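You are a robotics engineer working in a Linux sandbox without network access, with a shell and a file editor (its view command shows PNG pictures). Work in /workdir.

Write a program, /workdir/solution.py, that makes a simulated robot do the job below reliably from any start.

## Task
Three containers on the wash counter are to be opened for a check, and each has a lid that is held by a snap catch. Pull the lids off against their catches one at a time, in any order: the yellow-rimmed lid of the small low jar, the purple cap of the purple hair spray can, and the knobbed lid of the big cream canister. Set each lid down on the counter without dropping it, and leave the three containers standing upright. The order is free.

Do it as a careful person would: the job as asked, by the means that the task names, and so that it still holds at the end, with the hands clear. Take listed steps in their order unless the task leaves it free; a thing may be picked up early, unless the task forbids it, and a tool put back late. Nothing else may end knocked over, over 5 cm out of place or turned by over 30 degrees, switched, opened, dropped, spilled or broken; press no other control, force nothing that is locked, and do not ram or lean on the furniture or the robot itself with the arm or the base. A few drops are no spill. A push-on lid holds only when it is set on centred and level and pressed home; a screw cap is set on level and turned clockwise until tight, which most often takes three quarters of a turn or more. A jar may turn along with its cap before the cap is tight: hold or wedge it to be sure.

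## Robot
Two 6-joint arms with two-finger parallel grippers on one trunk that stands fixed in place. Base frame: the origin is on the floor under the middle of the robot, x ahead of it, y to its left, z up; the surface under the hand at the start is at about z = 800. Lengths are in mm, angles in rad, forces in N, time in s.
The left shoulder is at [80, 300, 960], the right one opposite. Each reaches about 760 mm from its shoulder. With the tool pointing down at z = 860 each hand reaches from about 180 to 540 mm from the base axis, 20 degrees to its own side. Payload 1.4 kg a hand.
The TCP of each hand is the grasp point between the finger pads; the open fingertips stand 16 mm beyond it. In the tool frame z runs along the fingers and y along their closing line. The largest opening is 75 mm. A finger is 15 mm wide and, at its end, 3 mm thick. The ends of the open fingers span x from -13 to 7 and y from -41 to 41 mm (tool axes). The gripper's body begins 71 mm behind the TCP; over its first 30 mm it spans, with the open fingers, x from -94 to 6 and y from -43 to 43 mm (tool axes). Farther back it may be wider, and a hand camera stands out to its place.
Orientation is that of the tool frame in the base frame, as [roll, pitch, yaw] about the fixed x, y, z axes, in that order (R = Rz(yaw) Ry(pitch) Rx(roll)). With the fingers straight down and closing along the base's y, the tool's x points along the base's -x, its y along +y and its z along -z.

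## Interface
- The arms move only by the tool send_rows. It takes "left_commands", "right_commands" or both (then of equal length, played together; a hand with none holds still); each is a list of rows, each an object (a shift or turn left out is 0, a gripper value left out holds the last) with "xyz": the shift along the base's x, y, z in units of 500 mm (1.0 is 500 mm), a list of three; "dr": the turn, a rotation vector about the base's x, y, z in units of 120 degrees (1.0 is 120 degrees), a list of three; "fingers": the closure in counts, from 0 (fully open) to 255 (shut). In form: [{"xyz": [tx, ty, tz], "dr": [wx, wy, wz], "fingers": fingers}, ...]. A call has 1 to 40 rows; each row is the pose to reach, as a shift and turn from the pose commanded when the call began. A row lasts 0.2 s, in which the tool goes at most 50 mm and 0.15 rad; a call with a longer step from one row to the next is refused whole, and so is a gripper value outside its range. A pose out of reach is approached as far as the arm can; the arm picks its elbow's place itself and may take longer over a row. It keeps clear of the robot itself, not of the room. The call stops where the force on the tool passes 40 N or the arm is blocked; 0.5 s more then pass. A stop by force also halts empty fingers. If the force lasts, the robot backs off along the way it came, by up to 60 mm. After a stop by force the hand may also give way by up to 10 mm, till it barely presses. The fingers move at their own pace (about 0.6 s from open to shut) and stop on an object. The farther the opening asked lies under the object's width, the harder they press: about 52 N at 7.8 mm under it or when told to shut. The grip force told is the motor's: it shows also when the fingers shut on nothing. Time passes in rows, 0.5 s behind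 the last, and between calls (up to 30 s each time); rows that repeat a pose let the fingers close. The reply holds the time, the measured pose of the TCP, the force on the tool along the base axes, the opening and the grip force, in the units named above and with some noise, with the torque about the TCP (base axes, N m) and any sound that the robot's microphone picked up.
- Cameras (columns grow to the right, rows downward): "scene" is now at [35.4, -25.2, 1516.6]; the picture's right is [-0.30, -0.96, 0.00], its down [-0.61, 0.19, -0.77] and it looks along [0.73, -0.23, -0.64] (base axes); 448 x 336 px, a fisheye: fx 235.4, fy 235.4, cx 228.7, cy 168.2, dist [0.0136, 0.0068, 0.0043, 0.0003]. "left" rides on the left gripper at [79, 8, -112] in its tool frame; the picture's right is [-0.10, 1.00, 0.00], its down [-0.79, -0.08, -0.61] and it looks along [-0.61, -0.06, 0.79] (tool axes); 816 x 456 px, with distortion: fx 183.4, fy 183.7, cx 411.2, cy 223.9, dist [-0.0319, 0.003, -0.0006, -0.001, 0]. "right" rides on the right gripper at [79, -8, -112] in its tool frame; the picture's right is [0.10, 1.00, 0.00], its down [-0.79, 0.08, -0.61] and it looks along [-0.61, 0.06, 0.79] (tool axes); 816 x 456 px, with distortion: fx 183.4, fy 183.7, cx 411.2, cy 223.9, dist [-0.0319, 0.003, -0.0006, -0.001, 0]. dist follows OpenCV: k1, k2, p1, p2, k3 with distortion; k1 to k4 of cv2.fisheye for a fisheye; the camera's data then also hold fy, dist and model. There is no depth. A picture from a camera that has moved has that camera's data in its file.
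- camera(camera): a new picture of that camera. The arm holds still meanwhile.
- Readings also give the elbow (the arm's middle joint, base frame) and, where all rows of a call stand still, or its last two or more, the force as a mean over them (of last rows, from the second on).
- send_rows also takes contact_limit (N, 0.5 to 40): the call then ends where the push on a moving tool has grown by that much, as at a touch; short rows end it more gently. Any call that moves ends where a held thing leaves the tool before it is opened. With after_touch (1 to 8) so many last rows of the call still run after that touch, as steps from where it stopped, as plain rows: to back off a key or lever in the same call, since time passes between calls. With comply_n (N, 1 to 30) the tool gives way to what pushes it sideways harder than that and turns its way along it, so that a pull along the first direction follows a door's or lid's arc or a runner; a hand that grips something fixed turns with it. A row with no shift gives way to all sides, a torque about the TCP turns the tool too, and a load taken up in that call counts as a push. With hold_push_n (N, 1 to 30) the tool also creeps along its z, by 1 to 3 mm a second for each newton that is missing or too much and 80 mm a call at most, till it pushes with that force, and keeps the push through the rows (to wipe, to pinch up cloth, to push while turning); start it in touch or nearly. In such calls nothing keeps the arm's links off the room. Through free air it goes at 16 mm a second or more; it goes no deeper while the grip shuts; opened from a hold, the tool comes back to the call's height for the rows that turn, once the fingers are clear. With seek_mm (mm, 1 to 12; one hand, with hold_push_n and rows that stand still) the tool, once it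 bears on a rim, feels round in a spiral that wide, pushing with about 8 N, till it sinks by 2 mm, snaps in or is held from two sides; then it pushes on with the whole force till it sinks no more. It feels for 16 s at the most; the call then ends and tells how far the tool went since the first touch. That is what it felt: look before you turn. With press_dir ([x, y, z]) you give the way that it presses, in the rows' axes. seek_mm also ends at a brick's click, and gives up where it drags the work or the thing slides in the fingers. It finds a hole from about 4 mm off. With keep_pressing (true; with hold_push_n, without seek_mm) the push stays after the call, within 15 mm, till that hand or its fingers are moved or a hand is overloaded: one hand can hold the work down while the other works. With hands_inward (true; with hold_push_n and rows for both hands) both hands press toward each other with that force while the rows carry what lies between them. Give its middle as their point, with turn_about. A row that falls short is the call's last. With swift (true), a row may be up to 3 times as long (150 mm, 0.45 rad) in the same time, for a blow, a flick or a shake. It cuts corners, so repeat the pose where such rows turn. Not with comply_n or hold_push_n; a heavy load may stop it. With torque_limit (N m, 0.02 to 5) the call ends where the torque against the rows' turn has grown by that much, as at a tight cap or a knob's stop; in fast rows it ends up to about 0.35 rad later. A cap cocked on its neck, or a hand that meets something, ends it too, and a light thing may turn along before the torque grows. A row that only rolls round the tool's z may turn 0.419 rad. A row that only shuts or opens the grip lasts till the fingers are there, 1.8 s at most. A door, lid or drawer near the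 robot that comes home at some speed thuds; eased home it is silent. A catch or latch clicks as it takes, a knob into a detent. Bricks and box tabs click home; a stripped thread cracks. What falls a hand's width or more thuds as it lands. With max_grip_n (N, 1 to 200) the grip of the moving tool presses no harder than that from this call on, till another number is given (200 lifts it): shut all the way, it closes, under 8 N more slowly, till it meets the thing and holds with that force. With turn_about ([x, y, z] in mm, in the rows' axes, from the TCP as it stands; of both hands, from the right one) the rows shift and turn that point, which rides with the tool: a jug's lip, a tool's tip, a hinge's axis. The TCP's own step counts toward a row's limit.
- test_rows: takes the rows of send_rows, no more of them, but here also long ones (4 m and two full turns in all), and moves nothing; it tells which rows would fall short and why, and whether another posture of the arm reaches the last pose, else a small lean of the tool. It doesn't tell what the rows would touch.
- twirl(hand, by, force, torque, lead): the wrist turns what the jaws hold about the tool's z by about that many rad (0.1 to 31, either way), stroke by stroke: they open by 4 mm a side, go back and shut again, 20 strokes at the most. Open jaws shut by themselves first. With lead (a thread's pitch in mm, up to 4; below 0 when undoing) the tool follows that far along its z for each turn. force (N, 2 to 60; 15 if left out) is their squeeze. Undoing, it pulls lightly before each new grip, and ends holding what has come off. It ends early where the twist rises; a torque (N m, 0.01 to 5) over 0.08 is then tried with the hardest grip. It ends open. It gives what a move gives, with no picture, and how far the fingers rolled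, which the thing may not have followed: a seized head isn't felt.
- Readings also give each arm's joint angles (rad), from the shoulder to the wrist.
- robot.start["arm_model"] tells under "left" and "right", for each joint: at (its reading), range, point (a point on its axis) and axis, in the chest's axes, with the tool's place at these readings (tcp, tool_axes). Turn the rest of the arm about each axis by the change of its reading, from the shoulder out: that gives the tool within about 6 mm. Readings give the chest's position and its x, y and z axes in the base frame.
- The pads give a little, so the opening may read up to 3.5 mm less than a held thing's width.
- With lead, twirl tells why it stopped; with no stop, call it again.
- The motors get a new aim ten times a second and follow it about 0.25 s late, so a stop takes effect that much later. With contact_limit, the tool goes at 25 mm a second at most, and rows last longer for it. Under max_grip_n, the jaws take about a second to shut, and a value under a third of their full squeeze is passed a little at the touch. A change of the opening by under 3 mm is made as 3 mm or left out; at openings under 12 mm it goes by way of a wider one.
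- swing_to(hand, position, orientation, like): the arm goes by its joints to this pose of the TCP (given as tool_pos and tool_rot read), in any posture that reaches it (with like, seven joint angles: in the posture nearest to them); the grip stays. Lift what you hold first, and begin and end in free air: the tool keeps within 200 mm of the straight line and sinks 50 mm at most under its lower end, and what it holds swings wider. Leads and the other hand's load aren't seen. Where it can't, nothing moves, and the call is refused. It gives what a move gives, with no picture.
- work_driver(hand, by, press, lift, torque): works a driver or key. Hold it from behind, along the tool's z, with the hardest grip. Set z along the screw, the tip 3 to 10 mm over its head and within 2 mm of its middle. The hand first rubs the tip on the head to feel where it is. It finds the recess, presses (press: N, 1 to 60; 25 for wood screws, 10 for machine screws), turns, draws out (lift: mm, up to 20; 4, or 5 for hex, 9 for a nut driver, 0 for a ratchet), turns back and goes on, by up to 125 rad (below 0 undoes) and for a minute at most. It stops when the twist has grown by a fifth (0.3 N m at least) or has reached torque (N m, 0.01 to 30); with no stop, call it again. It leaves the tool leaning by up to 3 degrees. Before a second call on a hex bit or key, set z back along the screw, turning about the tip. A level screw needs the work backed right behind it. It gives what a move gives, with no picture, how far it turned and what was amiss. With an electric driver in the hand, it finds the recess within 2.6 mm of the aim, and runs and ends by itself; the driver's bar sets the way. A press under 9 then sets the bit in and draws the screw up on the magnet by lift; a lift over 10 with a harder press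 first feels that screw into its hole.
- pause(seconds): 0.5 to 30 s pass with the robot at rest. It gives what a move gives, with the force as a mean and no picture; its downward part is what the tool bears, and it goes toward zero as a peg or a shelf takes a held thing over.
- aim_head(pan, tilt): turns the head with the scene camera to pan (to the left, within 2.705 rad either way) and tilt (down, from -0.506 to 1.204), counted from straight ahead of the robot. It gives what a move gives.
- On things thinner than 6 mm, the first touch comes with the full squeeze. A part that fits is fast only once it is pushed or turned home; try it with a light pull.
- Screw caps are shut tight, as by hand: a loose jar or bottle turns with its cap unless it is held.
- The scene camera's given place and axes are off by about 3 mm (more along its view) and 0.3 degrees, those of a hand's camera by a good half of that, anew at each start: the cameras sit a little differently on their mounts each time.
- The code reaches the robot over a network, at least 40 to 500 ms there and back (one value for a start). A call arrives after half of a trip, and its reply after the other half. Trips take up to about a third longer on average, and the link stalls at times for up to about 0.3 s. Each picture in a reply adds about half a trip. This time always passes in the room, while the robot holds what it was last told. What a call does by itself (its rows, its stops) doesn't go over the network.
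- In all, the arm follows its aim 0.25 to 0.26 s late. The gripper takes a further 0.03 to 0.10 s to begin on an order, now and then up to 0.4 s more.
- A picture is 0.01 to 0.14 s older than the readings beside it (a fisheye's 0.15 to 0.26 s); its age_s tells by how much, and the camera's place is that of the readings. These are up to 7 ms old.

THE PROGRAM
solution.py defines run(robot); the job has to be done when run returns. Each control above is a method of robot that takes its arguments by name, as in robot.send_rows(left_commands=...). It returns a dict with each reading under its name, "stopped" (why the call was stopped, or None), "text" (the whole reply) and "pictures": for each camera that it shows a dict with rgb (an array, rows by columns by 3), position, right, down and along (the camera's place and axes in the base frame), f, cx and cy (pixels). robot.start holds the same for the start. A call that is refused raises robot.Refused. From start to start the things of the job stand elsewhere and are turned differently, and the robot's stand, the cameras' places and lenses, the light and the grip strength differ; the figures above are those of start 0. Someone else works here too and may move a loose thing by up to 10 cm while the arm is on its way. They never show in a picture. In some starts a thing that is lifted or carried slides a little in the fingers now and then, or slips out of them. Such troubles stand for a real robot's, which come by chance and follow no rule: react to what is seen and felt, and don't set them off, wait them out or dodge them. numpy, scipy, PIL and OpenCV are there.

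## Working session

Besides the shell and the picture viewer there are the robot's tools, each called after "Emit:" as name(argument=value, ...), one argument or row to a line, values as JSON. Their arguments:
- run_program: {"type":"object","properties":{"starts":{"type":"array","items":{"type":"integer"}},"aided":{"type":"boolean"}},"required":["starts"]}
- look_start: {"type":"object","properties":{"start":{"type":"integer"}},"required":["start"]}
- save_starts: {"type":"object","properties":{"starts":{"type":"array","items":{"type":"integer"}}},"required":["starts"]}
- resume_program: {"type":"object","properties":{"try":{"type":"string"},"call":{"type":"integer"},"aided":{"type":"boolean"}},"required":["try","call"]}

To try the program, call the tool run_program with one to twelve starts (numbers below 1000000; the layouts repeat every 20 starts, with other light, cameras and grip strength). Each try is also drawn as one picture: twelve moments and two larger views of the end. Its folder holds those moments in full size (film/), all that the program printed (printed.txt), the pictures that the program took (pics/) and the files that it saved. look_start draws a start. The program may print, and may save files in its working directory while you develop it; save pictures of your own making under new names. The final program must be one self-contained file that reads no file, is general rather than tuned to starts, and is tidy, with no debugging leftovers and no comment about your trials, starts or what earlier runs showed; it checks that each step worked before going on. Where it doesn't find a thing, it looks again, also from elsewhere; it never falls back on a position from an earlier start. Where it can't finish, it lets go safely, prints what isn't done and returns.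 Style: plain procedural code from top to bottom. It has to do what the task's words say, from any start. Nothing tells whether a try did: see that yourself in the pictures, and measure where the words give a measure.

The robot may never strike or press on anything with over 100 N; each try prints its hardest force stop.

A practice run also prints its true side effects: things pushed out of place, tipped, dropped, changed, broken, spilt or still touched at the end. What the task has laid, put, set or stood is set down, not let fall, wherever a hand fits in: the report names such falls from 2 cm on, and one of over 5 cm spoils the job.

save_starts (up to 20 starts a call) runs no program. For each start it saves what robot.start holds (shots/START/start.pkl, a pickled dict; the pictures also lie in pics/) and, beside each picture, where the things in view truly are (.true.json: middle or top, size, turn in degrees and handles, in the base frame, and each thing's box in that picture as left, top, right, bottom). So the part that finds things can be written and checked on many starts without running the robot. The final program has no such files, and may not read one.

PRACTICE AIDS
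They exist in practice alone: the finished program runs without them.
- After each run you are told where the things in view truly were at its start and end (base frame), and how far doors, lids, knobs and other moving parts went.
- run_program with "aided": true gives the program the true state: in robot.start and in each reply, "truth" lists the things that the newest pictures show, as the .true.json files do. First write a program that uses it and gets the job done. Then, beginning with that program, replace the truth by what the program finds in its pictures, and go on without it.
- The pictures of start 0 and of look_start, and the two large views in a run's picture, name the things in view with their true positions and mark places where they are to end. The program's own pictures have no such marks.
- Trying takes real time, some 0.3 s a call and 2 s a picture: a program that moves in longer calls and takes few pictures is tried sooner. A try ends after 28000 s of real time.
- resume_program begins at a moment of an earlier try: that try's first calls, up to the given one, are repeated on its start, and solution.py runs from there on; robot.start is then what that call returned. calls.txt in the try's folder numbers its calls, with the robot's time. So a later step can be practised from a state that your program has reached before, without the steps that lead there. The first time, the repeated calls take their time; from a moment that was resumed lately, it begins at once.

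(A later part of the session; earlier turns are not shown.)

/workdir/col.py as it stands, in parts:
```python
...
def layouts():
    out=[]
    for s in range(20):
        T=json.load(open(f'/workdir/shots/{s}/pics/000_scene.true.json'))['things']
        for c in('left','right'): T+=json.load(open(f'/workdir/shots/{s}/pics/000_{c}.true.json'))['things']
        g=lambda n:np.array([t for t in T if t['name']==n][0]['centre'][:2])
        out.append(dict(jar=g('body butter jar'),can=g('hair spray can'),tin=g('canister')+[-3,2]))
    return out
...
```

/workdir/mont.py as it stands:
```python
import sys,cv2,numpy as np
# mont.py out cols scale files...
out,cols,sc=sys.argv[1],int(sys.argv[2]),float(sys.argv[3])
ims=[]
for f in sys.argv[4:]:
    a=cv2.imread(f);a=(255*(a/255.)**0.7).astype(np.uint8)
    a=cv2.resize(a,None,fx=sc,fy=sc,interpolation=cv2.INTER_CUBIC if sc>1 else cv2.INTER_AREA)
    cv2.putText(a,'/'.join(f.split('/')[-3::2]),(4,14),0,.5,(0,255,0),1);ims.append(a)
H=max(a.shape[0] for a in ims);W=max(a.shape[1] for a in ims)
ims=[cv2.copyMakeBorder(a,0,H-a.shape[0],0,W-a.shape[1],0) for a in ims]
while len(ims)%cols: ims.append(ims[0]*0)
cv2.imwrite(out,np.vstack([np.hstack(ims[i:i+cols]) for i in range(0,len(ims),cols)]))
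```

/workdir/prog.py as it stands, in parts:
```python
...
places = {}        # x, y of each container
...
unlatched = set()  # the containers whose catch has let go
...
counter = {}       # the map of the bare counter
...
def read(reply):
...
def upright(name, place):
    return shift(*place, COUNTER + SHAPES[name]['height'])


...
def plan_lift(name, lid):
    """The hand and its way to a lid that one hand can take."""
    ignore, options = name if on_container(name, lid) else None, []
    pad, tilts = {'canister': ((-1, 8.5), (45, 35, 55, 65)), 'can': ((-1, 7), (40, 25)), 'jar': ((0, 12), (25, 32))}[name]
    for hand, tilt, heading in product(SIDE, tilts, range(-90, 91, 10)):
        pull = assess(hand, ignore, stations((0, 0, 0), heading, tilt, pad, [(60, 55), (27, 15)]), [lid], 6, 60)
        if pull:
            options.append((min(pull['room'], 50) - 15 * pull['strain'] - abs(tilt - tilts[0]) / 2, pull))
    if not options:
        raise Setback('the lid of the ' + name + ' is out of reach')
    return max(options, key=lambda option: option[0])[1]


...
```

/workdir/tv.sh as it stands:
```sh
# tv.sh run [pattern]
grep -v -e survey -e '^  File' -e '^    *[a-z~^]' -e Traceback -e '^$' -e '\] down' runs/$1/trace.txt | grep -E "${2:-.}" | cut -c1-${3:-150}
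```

Emit:
run_program(
  starts=[2002,2005,2013],
)

```text
start 2002: the program ran to its end; ended at 260 s after 160 calls; force stops 0; side effects: none; picture: runs/033_start2002/film.png
truly, at the start (base frame, mm): body butter jar middle [400.0, -100.0, 825.0], turned -90.0 degrees; hair spray can middle [483.0, 157.0, 877.0], turned -46.0 degrees; canister middle [507.0, -242.0, 869.0], turned -91.0 degrees; lid middle [483.0, 157.0, 944.0], turned -46.0 degrees; lid middle [504.0, -240.0, 945.0], turned -91.0 degrees; lid middle [400.0, -100.0, 848.0], turned -90.0 degrees; top left vanity drawer middle [500.0, 360.0, 678.0], slid to 0.0 (shut 0.0, open 465.0); hairbrush middle [626.0, 513.0, 820.0], turned -42.0 degrees; second left vanity drawer middle [500.0, 360.0, 547.0], slid to 0.0 (shut 0.0, open 465.0); top right vanity drawer middle [500.0, -554.0, 678.0], slid to 0.0 (shut 0.0, open 465.0); towel middle [647.0, -115.0, 841.0], its own corners [[541.0, 67.0, 806.0], [534.0, -292.0, 814.0], [756.0, -295.0, 834.0], [756.0, 70.0, 832.0]], 45% lying open
truly, at the end (base frame, mm): body butter jar middle [414.0, -80.0, 825.0], turned -85.0 degrees; hair spray can middle [484.0, 156.0, 877.0], turned -46.0 degrees; canister middle [502.0, -243.0, 869.0], turned -91.0 degrees; lid middle [366.0, 389.0, 805.0], turned -5.0 degrees; lid middle [437.0, -370.0, 822.0], turned -82.0 degrees; lid middle [330.0, -89.0, 821.0], turned -78.0 degrees; top left vanity drawer middle [500.0, 360.0, 678.0], slid to 0.0 (shut 0.0, open 465.0); hairbrush middle [626.0, 513.0, 820.0], turned -42.0 degrees; top right vanity drawer middle [500.0, -554.0, 678.0], slid to 0.0 (shut 0.0, open 465.0)
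truly, parts that move: top left vanity drawer slides from 0 (shut) to 465 (open) mm: 0 at the start, 0 to 0 on the way, 0 at the end; second left vanity drawer slides from 0 (shut) to 465 (open) mm: 0 at the start, 0 to 0 on the way, 0 at the end; top right vanity drawer slides from 0 (shut) to 465 (open) mm: 0 at the start, 0 to 0 on the way, 0 at the end; third left vanity drawer slides from 0 (shut) to 465 (open) mm: 0 at the start, 0 to 0 on the way, 0 at the end; pop-up plug slides from 0 (shut) to 11 (open) mm: -0 at the start, -0 to -0 on the way, -0 at the end; second right vanity drawer slides from 0 (shut) to 465 (open) mm: 0 at the start, 0 to 0 on the way, 0 at the end
Working on the canister: the right camera does not find the lid
The lid of the jar is off and lies on the counter.
The lid of the can is off and lies on the counter.
The lid of the canister is off and lies on the counter.

start 2005: the program ran to its end; ended at 175 s after 103 calls; force stops 0; side effects: none; picture: runs/033_start2005/film.png
truly, at the start (base frame, mm): body butter jar middle [450.0, 50.0, 825.0], turned -90.0 degrees; hair spray can middle [496.0, 202.0, 877.0], turned 69.0 degrees; canister middle [557.0, -92.0, 869.0], turned -91.0 degrees; lid middle [496.0, 202.0, 944.0], turned 69.0 degrees; lid middle [450.0, 50.0, 848.0], turned -90.0 degrees; lid middle [554.0, -90.0, 945.0], turned -91.0 degrees; top right vanity drawer middle [550.0, -404.0, 678.0], slid to 0.0 (shut 0.0, open 465.0); top left vanity drawer middle [550.0, 510.0, 678.0], slid to 0.0 (shut 0.0, open 465.0); second right vanity drawer middle [550.0, -404.0, 547.0], slid to 0.0 (shut 0.0, open 465.0); cleaning cloth middle [785.0, -332.0, 815.0], its own corners [[728.0,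 -324.0, 822.0], [812.0, -346.0, 834.0], [846.0, -263.0, 804.0], [765.0, -257.0, 813.0]], 41% lying open; towel middle [697.0, 35.0, 841.0], its own corners [[591.0, 217.0, 806.0], [584.0, -142.0, 814.0], [806.0, -145.0, 834.0], [806.0, 220.0, 832.0]], 45% lying open; second left vanity drawer middle [550.0, 510.0, 547.0], slid to 0.0 (shut 0.0, open 465.0)
truly, at the end (base frame, mm): body butter jar middle [447.0, 59.0, 825.0], turned -88.0 degrees; hair spray can middle [496.0, 202.0, 877.0], turned 69.0 degrees; canister middle [557.0, -92.0, 870.0], turned -91.0 degrees; lid middle [496.0, 202.0, 944.0], turned 69.0 degrees; lid middle [391.0, 142.0, 805.0], turned -78.0 degrees; lid middle [415.0, -125.0, 822.0], turned -100.0 degrees; top right vanity drawer middle [550.0, -404.0, 678.0], slid to 0.0 (shut 0.0, open 465.0); top left vanity drawer middle [550.0, 510.0, 678.0], slid to 0.0 (shut 0.0, open 465.0)
truly, parts that move: top right vanity drawer slides from 0 (shut) to 465 (open) mm: 0 at the start, 0 to 0 on the way, 0 at the end; top left vanity drawer slides from 0 (shut) to 465 (open) mm: 0 at the start, 0 to 0 on the way, 0 at the end; second right vanity drawer slides from 0 (shut) to 465 (open) mm: 0 at the start, 0 to 0 on the way, 0 at the end; second left vanity drawer slides from 0 (shut) to 465 (open) mm: 0 at the start, 0 to 0 on the way, 0 at the end
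Working on the can: the hands do not fit round the can
Working on the can: the hands do not fit round the can
Working on the can: the hands do not fit round the can
Working on the can: the hands do not fit round the can
Working on the can: the hands do not fit round the can
Working on the can: the hands do not fit round the can
Working on the can: the hands do not fit round the can
Working on the can: the hands do not fit round the can
The lid of the jar is off and lies on the counter.
Not done: the can is still closed.
The lid of the canister is off and lies on the counter.

start 2013: the program ran to its end; ended at 262 s after 145 calls; force stops 0; side effects: none; picture: runs/033_start2013/film.png
truly, at the start (base frame, mm): body butter jar middle [500.0, -50.0, 825.0], turned -90.0 degrees; hair spray can middle [526.0, 202.0, 877.0], turned -59.0 degrees; canister middle [607.0, -192.0, 869.0], turned -91.0 degrees; lid middle [526.0, 202.0, 944.0], turned -59.0 degrees; lid middle [604.0, -190.0, 945.0], turned -91.0 degrees; lid middle [500.0, -50.0, 848.0], turned -90.0 degrees; top left vanity drawer middle [600.0, 410.0, 678.0], slid to 0.0 (shut 0.0, open 465.0); top right vanity drawer middle [600.0, -504.0, 678.0], slid to 0.0 (shut 0.0, open 465.0); second left vanity drawer middle [600.0, 410.0, 547.0], slid to 0.0 (shut 0.0, open 465.0); towel middle [747.0, -65.0, 841.0], its own corners [[641.0, 117.0, 806.0], [634.0, -242.0, 814.0], [856.0, -245.0, 834.0], [856.0, 120.0, 832.0]], 45% lying open; hairbrush middle [726.0, 563.0, 820.0], turned -42.0 degrees; second right vanity drawer middle [600.0, -504.0, 547.0], slid to 0.0 (shut 0.0, open 465.0)
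truly, at the end (base frame, mm): body butter jar middle [501.0, -43.0, 825.0], turned -98.0 degrees; hair spray can middle [525.0, 200.0, 877.0], turned -60.0 degrees; canister middle [609.0, -192.0, 869.0], turned -91.0 degrees; lid middle [528.0, -304.0, 822.0], turned -102.0 degrees; lid middle [428.0, -81.0, 821.0], turned -139.0 degrees
truly, parts that move: top left vanity drawer slides from 0 (shut) to 465 (open) mm: 0 at the start, 0 to 0 on the way, 0 at the end; top right vanity drawer slides from 0 (shut) to 465 (open) mm: 0 at the start, 0 to 0 on the way, 0 at the end; second left vanity drawer slides from 0 (shut) to 465 (open) mm: 0 at the start, 0 to 0 on the way, 0 at the end; second right vanity drawer slides from 0 (shut) to 465 (open) mm: 0 at the start, 0 to 0 on the way, 0 at the end; pop-up plug slides from 0 (shut) to 11 (open) mm: -0 at the start, -0 to -0 on the way, -0 at the end
The lid of the jar is off and lies on the counter.
The lid of the can is off and lies on the counter.
The lid of the canister is off and lies on the counter.
```

```bash
cd /workdir && ./tv.sh 033_start2002 'plan|look|SETB|take|settled|off|spot|right|#' 170; echo; ./tv.sh 033_start2013 'plan|look|SETB|take|settled|off|spot|right|#' 170
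```

```text
[7] plan can left -80 0 aside [-100. -175.] pull 100 53 apart 21 room 36 34 
[7] plan jar right 50 None aside [0. 0.] pull -40 40 apart 5 room 50 50 
[10] look left jar [-1.5  0.9 -8.7] [0.2 1.2] share 1.00 surprise 0.7 
[11] settled left 2.0 
[12] look left jar [ 4.4 -0.6  1.3] [-0.4 -0.2] share 0.94 surprise 0.7 
[13] settled left 0.1 
[14] take left 70.6 
[20] look right jar [-6.1  8.3  8.5] [-1.2 -4.4] share 0.70 surprise 1.7 
[21] settled right 0.4 
[22] look right jar [-4.  -0.7  0.9] [-1.4 -2.5] share 0.75 surprise 1.4 
[25] settled right 0.8 
[26] take right 59.4 
   # 28 51.5 send_rows ['heard: pop']
[29] off 21.5 
[31] spot [360. 385.] 
[54] right 25 
[55] right 15 
[56] right 5 
[57] right 0 
[63] plan can left -80 0 aside [-150. -150.] pull 100 53 apart 21 room 36 50 
[66] look left can [ 8.1 -3.7  3.2] [-0.4  1.1] share 0.70 surprise 1.9 
[68] settled left 2.0 
[69] look left can [ 0.5  0.9 -2.4] [ 0.1 -0.3] share 0.70 surprise 0.8 
[72] settled left 0.5 
[73] take left 47.0 
[85] look right can [ 2.5 -1.6 -4.2] [-1.3 -3.4] share 0.56 surprise 2.1 
[86] settled right 1.4 
[87] look right can [-1.5  3.3  0.4] [-0.5 -0.2] share 0.57 surprise 0.8 
[90] settled right 0.9 
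[91] take right 46.2 
   # 95 157.0 send_rows ['heard: pop']
[96] off 49.0 
[98] spot [325. -95.] 
[127] look right canister [ 0.5 -8.3  5.6] [-0.5 -0.2] share 0.84 surprise 1.8 
[128] settled right 0.9 
[129] look right canister [34.   5.6  0.1] [-1.3  0.4] share 0.74 surprise 6.2 
[129] SETBACK the right camera does not find the lid 
[137] look right canister [ 0.9 -4.4 15.4] [-3.2 -2.2] share 0.81 surprise 1.7 
[139] settled right 2.2 
[140] look right canister [-5.  -1.5 -0.6] [-0.3 -0.3] share 0.73 surprise 0.9 
[141] settled right 1.5 
   # 142 231.8 send_rows ['heard: pop']
[142] take right 19.9 
[143] off 51.9 
[144] spot [ 425. -370.] 

[7] plan can left -80 10 aside [ -75. -200.] pull 100 53 apart 21 room 32 50 
[7] plan jar right 60 None aside [0. 0.] pull -30 40 apart 5 room 50 38 
[10] look left jar [-2.3 -3.  -4.4] [-0.3  0.7] share 0.98 surprise 0.4 
[12] settled left 1.1 
[13] look left jar [ 3.9 -0.4  0.4] [-0.3 -0.7] share 0.93 surprise 0.8 
[17] settled left 0.6 
[18] take left 70.6 
[26] look right jar [-8.1  1.   3. ] [0.6 0.3] share 0.60 surprise 1.0 
[27] settled right 0.7 
[28] look right jar [-0.9 -2.3 -1.5] [-0.1  0.1] share 0.60 surprise 0.4 
[31] settled right 0.8 
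[32] take right 60.1 
   # 34 61.4 send_rows ['heard: pop']
[35] off 22.3 
[37] spot [570.  65.] 
[52] right 25 
[53] right 15 
[54] right 5 
[55] right 0 
[61] plan can left -80 10 aside [ -75. -200.] pull 100 53 apart 21 room 32 50 
[64] look left can [ 5.7 -5.  -3. ] [0.3 0.3] share 0.74 surprise 1.4 
[65] settled left 1.3 
[66] look left can [ 0.6  0.9 -2.2] [0.1 0.1] share 0.69 surprise 0.6 
[68] settled left 1.3 
[69] take left 46.9 
[80] look right can [2.5 4.5 1.9] [ 0.1 -1.5] share 0.53 surprise 1.2 
[81] settled right 1.8 
[82] look right can [-0.2 -0.8  0.2] [-0.1 -0.1] share 0.61 surprise 0.2 
[83] settled right 1.4 
[84] take right 46.2 
   # 88 155.9 send_rows ['heard: pop']
[89] off 50.0 
[91] spot [425. -85.] 
[121] look right canister [ 4.3 -2.2 -1.5] [-0.1  0.6] share 0.81 surprise 1.0 
[122] settled right 2.4 
[123] look right canister [-2.7 -4.  -0.6] [ 0.1 -0.1] share 0.72 surprise 0.8 
[125] settled right 0.9 
[126] take right 19.8 
   # 128 232.6 send_rows ['heard: pop']
[129] off 51.3 
[130] spot [ 530. -305.] 
```

View /workdir/runs/033_start2002/film.png

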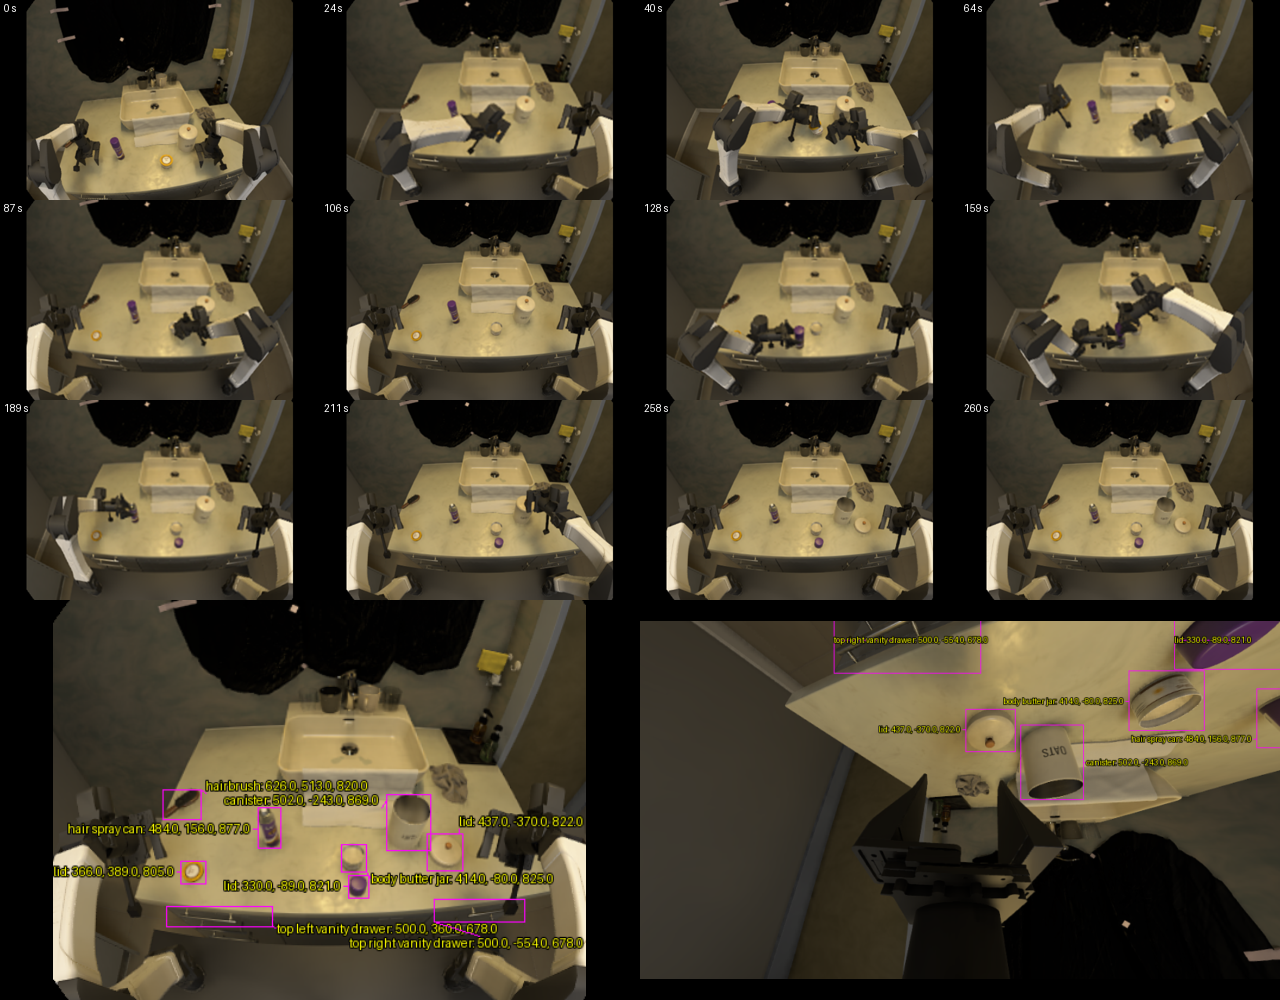

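```bash
cd /workdir && python mont.py a.png 2 1 runs/033_start2002/fit_127.png runs/033_start2002/fit_129.png runs/033_start2002/fit_137.png runs/033_start2002/fit_140.png; grep -n -E '^\[12[4-9]\]|^\[13[0-9]\]' runs/033_start2002/trace.txt | cut -c1-150
```

```text
126:[124] edge 275.0 
127:[124] open jar [-2. -2.] 0.53 
128:[124] open can [-8.  1.] 0.51 
129:[124] survey canister [ 506. -233.] 0.68 
130:[126] survey canister [308. 288.] 0.19 
131:[127] look right canister [ 0.5 -8.3  5.6] [-0.5 -0.2] share 0.84 surprise 1.8 
132:[128] settled right 0.9 
133:[129] look right canister [34.   5.6  0.1] [-1.3  0.4] share 0.74 surprise 6.2 
134:[129] SETBACK the right camera does not find the lid 
135:[134] edge 275.0 
136:[134] open jar [-2. -2.] 0.54 
137:[134] open can [-8.  1.] 0.52 
138:[134] survey canister [ 505.6 -233.2] 0.7 
139:[136] survey canister [285. 324.] 0.16 
140:[137] look right canister [ 0.9 -4.4 15.4] [-3.2 -2.2] share 0.81 surprise 1.7 
141:[139] settled right 2.2 
```

View /workdir/a.png

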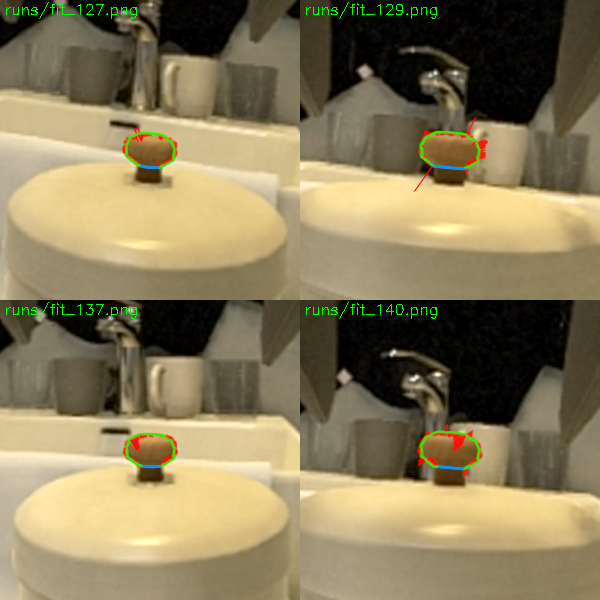

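```bash
cd /workdir && cat pt.py; cat pg.py
```

```text
import prog,dev,time,sys,pickle,glob
from prog import *
from col import layouts
prog.trace=lambda *a,**k: print(*a,end=' | ')
for s,L in enumerate(layouts()):
    places.update(jar=L['jar'],can=L['can'],canister=L['tin']);counter['edge']=L['jar'][0]-138;print(s,end=' ')
    t=time.time()
    try: r=plan_pair(sys.argv[1])
    except Setback as e: print('FAIL',e,end=' ')
    print(round(time.time()-t,1))
import sys,time,numpy as np,prog
from prog import *
np.set_printoptions(precision=0,suppress=True)
rng=np.random.default_rng(int(sys.argv[1]));info=[]
for x in eval(sys.argv[2]):
  for y in eval(sys.argv[3]):
    row=[]
    for c in ((20,116),(85,116),(85,315),(20,315)):
        j=np.array([x,y],float);places.update(jar=j,can=np.minimum(j+c,(999,320)),canister=j+(104,-140));counter['edge']=x-122;unlatched.clear();out=''
        for m in SHAPES:
            try:
                if m=='canister': p=plan_lift(m,upright(m,places[m]));out+=f"{p['room']:3.0f}"
                else: h,p,pl=plan_pair(m);out+=f"{min(h['room'],p['room']):3.0f}/{np.linalg.norm(pl-places[m]):<3.0f}t{p['tilt']}"
            except Setback: out+=' --FAIL'
            unlatched.add(m)
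        row.append(out)
    print(x,f'{y:4d}',' | '.join(row),flush=True)
```

```bash
cd /workdir && cat > pl.py <<'E'
import prog
from prog import *
from col import layouts
rng=np.random.default_rng(0)
import collections
C=collections.Counter()
for s,L in enumerate(layouts()):
  out=[]
  for k in range(4):
    places.update(jar=L['jar'],can=L['can'],canister=L['tin']+rng.normal(0,6,2));counter['edge']=L['jar'][0]-122;unlatched.update(('jar','can'))
    p=plan_lift('canister',upright('canister',places['canister']));z=p['way'][-1][:3,2]
    t=round(np.degrees(np.arccos(-z[2])));out.append((p['hand'][0],t,round(np.degrees(np.arctan2(z[1],z[0]))),round(p['room'])));C[t]+=1
  print(s,out)
print(C)
E
python pl.py
```

```text
0 [('r', 45, 10, 50), ('r', 45, 10, 50), ('r', 45, 10, 50), ('r', 45, 10, 50)]
1 [('r', 55, 0, 50), ('r', 55, 0, 50), ('r', 45, 0, 50), ('r', 45, 0, 50)]
2 [('r', 45, 10, 50), ('r', 45, 10, 50), ('r', 45, 10, 50), ('r', 45, 10, 50)]
3 [('r', 45, 20, 50), ('r', 45, 20, 50), ('r', 45, 20, 50), ('r', 45, 20, 50)]
4 [('r', 45, 10, 50), ('r', 45, 10, 50), ('r', 45, 10, 50), ('r', 45, 10, 50)]
5 [('r', 45, 20, 50), ('r', 45, 20, 50), ('r', 45, 20, 50), ('r', 45, 20, 50)]
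6 [('r', 45, 10, 50), ('r', 45, 10, 50), ('r', 45, 10, 50), ('r', 45, 10, 50)]
7 [('r', 55, 10, 50), ('r', 55, 10, 50), ('r', 55, 10, 50), ('r', 55, 10, 50)]
8 [('r', 45, 10, 50), ('r', 45, 10, 50), ('r', 45, 10, 50), ('r', 45, 10, 50)]
9 [('r', 45, 20, 50), ('r', 45, 20, 50), ('r', 45, 20, 50), ('r', 45, 20, 50)]
10 [('r', 45, 10, 50), ('r', 45, 10, 50), ('r', 45, 10, 50), ('r', 45, 10, 50)]
11 [('r', 45, 0, 50), ('r', 45, 0, 50), ('r', 45, 0, 50), ('r', 45, 0, 50)]
12 [('r', 45, 0, 50), ('r', 45, 0, 50), ('r', 45, 0, 50), ('r', 45, 0, 50)]
13 [('r', 45, 10, 50), ('r', 45, 10, 50), ('r', 45, 10, 50), ('r', 45, 10, 50)]
14 [('r', 45, 10, 50), ('r', 45, 10, 50), ('r', 45, 10, 50), ('r', 45, 10, 50)]
15 [('r', 45, 10, 50), ('r', 45, 10, 50), ('r', 45, 10, 50), ('r', 45, 10, 50)]
16 [('r', 45, 10, 50), ('r', 45, 10, 50), ('r', 45, 10, 50), ('r', 45, 10, 50)]
17 [('r', 45, 20, 50), ('r', 45, 20, 50), ('r', 45, 20, 50), ('r', 45, 20, 50)]
18 [('r', 45, 0, 50), ('r', 45, 0, 50), ('r', 45, 0, 50), ('r', 45, 0, 50)]
19 [('r', 45, 20, 50), ('r', 45, 20, 50), ('r', 45, 20, 50), ('r', 45, 20, 50)]
Counter({45: 74, 55: 6})
```

```bash
cd /workdir && python - <<'E'
s=open('p2.py').read()
a="""    pad, tilts = {'canister': ((-1, 8.5), (45, 35, 55, 65)), 'can': ((-1, 7), (40, 25)), 'jar': ((0, 12), (25, 32))}[name]
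"""
b="""    pad = {'canister': (-1, 8.5), 'can': (-1, 7), 'jar': (0, 12)}[name]
    tilts = {'canister': (45, 35, 55, 65), 'can': (40, 25), 'jar': (25, 32)}[name]
"""
assert a in s
open('p2.py','w').write(s.replace(a,b))
E
cat p1.py p2.py p3.py > prog.py && python build.py && cp final.py solution.py && cp final.py bak/final_v2.py && grep -n -E 'open\(|import |print\(' solution.py && grep -n '#' solution.py | cut -c1-170
```

```text
1112 lines
6:import re
7:from functools import cache
8:from itertools import product
10:import cv2
11:import numpy as np
12:from scipy.ndimage import map_coordinates
13:from scipy.optimize import least_squares
14:from scipy.spatial.distance import cdist
15:from scipy.spatial.transform import Rotation
413:def stands_open(picture, name):
839:                stands_open(picture, opened)
949:            print('Withdrawing the', hand, 'hand:', trouble)
1072:        print('The lid of the', name, 'is off and lies on the counter.')
1074:        print('Not confirmed: the lid of the', name, 'was laid down, but was not seen there afterwards.')
1076:        print('Not done: the lid of the', name, 'is loose, but has not been laid down.')
1078:        print('Not done: the', name, 'is still closed.')
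1079:    if name in laid and not any(stands_open(picture_from(robot, pan), name) for pan in HEAD_PANS):
1080:        print('Not confirmed: the open', name, 'is not seen standing upright.')
1082:        print('Not done: the', name, 'has not been put back in its place.')
1099:        print('Raising the hands:', trouble)
1108:            print('Working on the ' + name + ':', trouble)
17:# Lengths are in mm. A pose is a 4 x 4 matrix in the base frame.
22:ROUNDS, TRIES = 2, 4   # how often the containers are gone through, and how many goes each one gets in a round
29:JOINT_MARGIN = np.array([0.12, 0.12, 0.28, 0.12, 0.12, 0.12])      # what a plan leaves to each limit
30:JOINT_STIFFNESS = np.array([80e3, 80e3, 80e3, 10e3, 10e3, 10e3])  # N mm / rad
31:JOINT_FRICTION = np.array([4, 10, 8, 6, 7, 5]) / 1000              # rad by which a moving joint trails
32:JOINT_DOUBT = np.radians([1.2, 1.5, 1.2, 2.0, 2.0, 2.8])           # how far a joint's reading may be off
34:# Per container: the colour of its lid's grasp part, the height of the grasp point over the counter and over
35:# the lid's lower edge, the widths that the fingers meet, and the coloured part's profile as (height from
36:# the grasp point, radius). The can's label isn't purple all round, so that stretch is left out.
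47:OPENED = {   # what looks darker than its surroundings on an open container, as (height over the counter, radius)
53:JAR_TIP = 35              # degrees by which the low jar is tipped, so that the second hand fits under its lid
54:JAR_PINCH = (0, 0, -39)   # where the second hand then holds it, from the middle of the lid
56:arms = {}          # per hand: joint angles, commanded angles, their estimated error, finger gap, the lid it carries
57:places = {}        # x, y of each container
58:homes = {}         # x, y at which a container belongs that has been taken aside
59:unlatched = set()  # the containers whose catch has let go
60:laid = {}          # x, y of each lid on the counter
61:counter = {}       # the map of the bare counter
62:job = dict(name=None, held=None, reserved=[])   # the container in work and in a hand; counter space to keep free
69:# ---------------------------------------------------------------- geometry
177:# ------------------------------------------------------------------ vision
231:    if 'skirt' in shape and z < 0:   # from below, the container hides all but the near side of its lid
378:        if shape['colour'] == 'brown':   # unlike other brown things, the knob is ringed by its light lid
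429:# ------------------------------------------------------------------ motion
561:# ---------------------------------------------------------------- planning
811:# --------------------------------------------------------------- the steps
```

Emit:
run_program(
  starts=[6000],
)

```text
start 6000: the program ran to its end; ended at 253 s after 157 calls; force stops 0; side effects: none; picture: runs/034_start6000/film.png
truly, at the start (base frame, mm): body butter jar middle [450.0, -50.0, 825.0], turned -90.0 degrees; hair spray can middle [477.0, 119.0, 877.0], turned -12.0 degrees; canister middle [557.0, -192.0, 869.0], turned -91.0 degrees; lid middle [554.0, -190.0, 945.0], turned -91.0 degrees; lid middle [477.0, 119.0, 944.0], turned -12.0 degrees; lid middle [450.0, -50.0, 848.0], turned -90.0 degrees; top left vanity drawer middle [550.0, 410.0, 678.0], slid to 0.0 (shut 0.0, open 465.0); top right vanity drawer middle [550.0, -504.0, 678.0], slid to 0.0 (shut 0.0, open 465.0); towel middle [697.0, -65.0, 841.0], its own corners [[591.0, 117.0, 806.0], [584.0, -242.0, 814.0], [806.0, -245.0, 834.0], [806.0, 120.0, 832.0]], 45% lying open; second left vanity drawer middle [550.0, 410.0, 547.0], slid to 0.0 (shut 0.0, open 465.0); hairbrush middle [676.0, 563.0, 820.0], turned -42.0 degrees; cleaning cloth middle [785.0, -432.0, 815.0], its own corners [[728.0, -424.0, 822.0], [812.0, -446.0, 834.0], [846.0, -363.0, 804.0], [765.0, -357.0, 813.0]], 41% lying open; second right vanity drawer middle [550.0, -504.0, 547.0], slid to 0.0 (shut 0.0, open 465.0)
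truly, at the end (base frame, mm): body butter jar middle [462.0, -41.0, 825.0], turned -89.0 degrees; hair spray can middle [478.0, 116.0, 877.0], turned -13.0 degrees; canister middle [557.0, -191.0, 869.0], turned -91.0 degrees; lid middle [502.0, -319.0, 822.0], turned -101.0 degrees; lid middle [519.0, 365.0, 805.0], turned -66.0 degrees; lid middle [401.0, 45.0, 821.0], turned -57.0 degrees; top left vanity drawer middle [550.0, 410.0, 678.0], slid to 0.0 (shut 0.0, open 465.0); top right vanity drawer middle [550.0, -504.0, 678.0], slid to 0.0 (shut 0.0, open 465.0)
truly, parts that move: top left vanity drawer slides from 0 (shut) to 465 (open) mm: 0 at the start, 0 to 0 on the way, 0 at the end; top right vanity drawer slides from 0 (shut) to 465 (open) mm: 0 at the start, 0 to 0 on the way, 0 at the end; second left vanity drawer slides from 0 (shut) to 465 (open) mm: 0 at the start, 0 to 0 on the way, 0 at the end; second right vanity drawer slides from 0 (shut) to 465 (open) mm: 0 at the start, 0 to 0 on the way, 0 at the end; third left vanity drawer slides from 0 (shut) to 465 (open) mm: 0 at the start, 0 to 0 on the way, 0 at the end; pop-up plug slides from 0 (shut) to 11 (open) mm: -0 at the start, -0 to -0 on the way, -0 at the end
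The lid of the jar is off and lies on the counter.
The lid of the can is off and lies on the counter.
The lid of the canister is off and lies on the counter.
```

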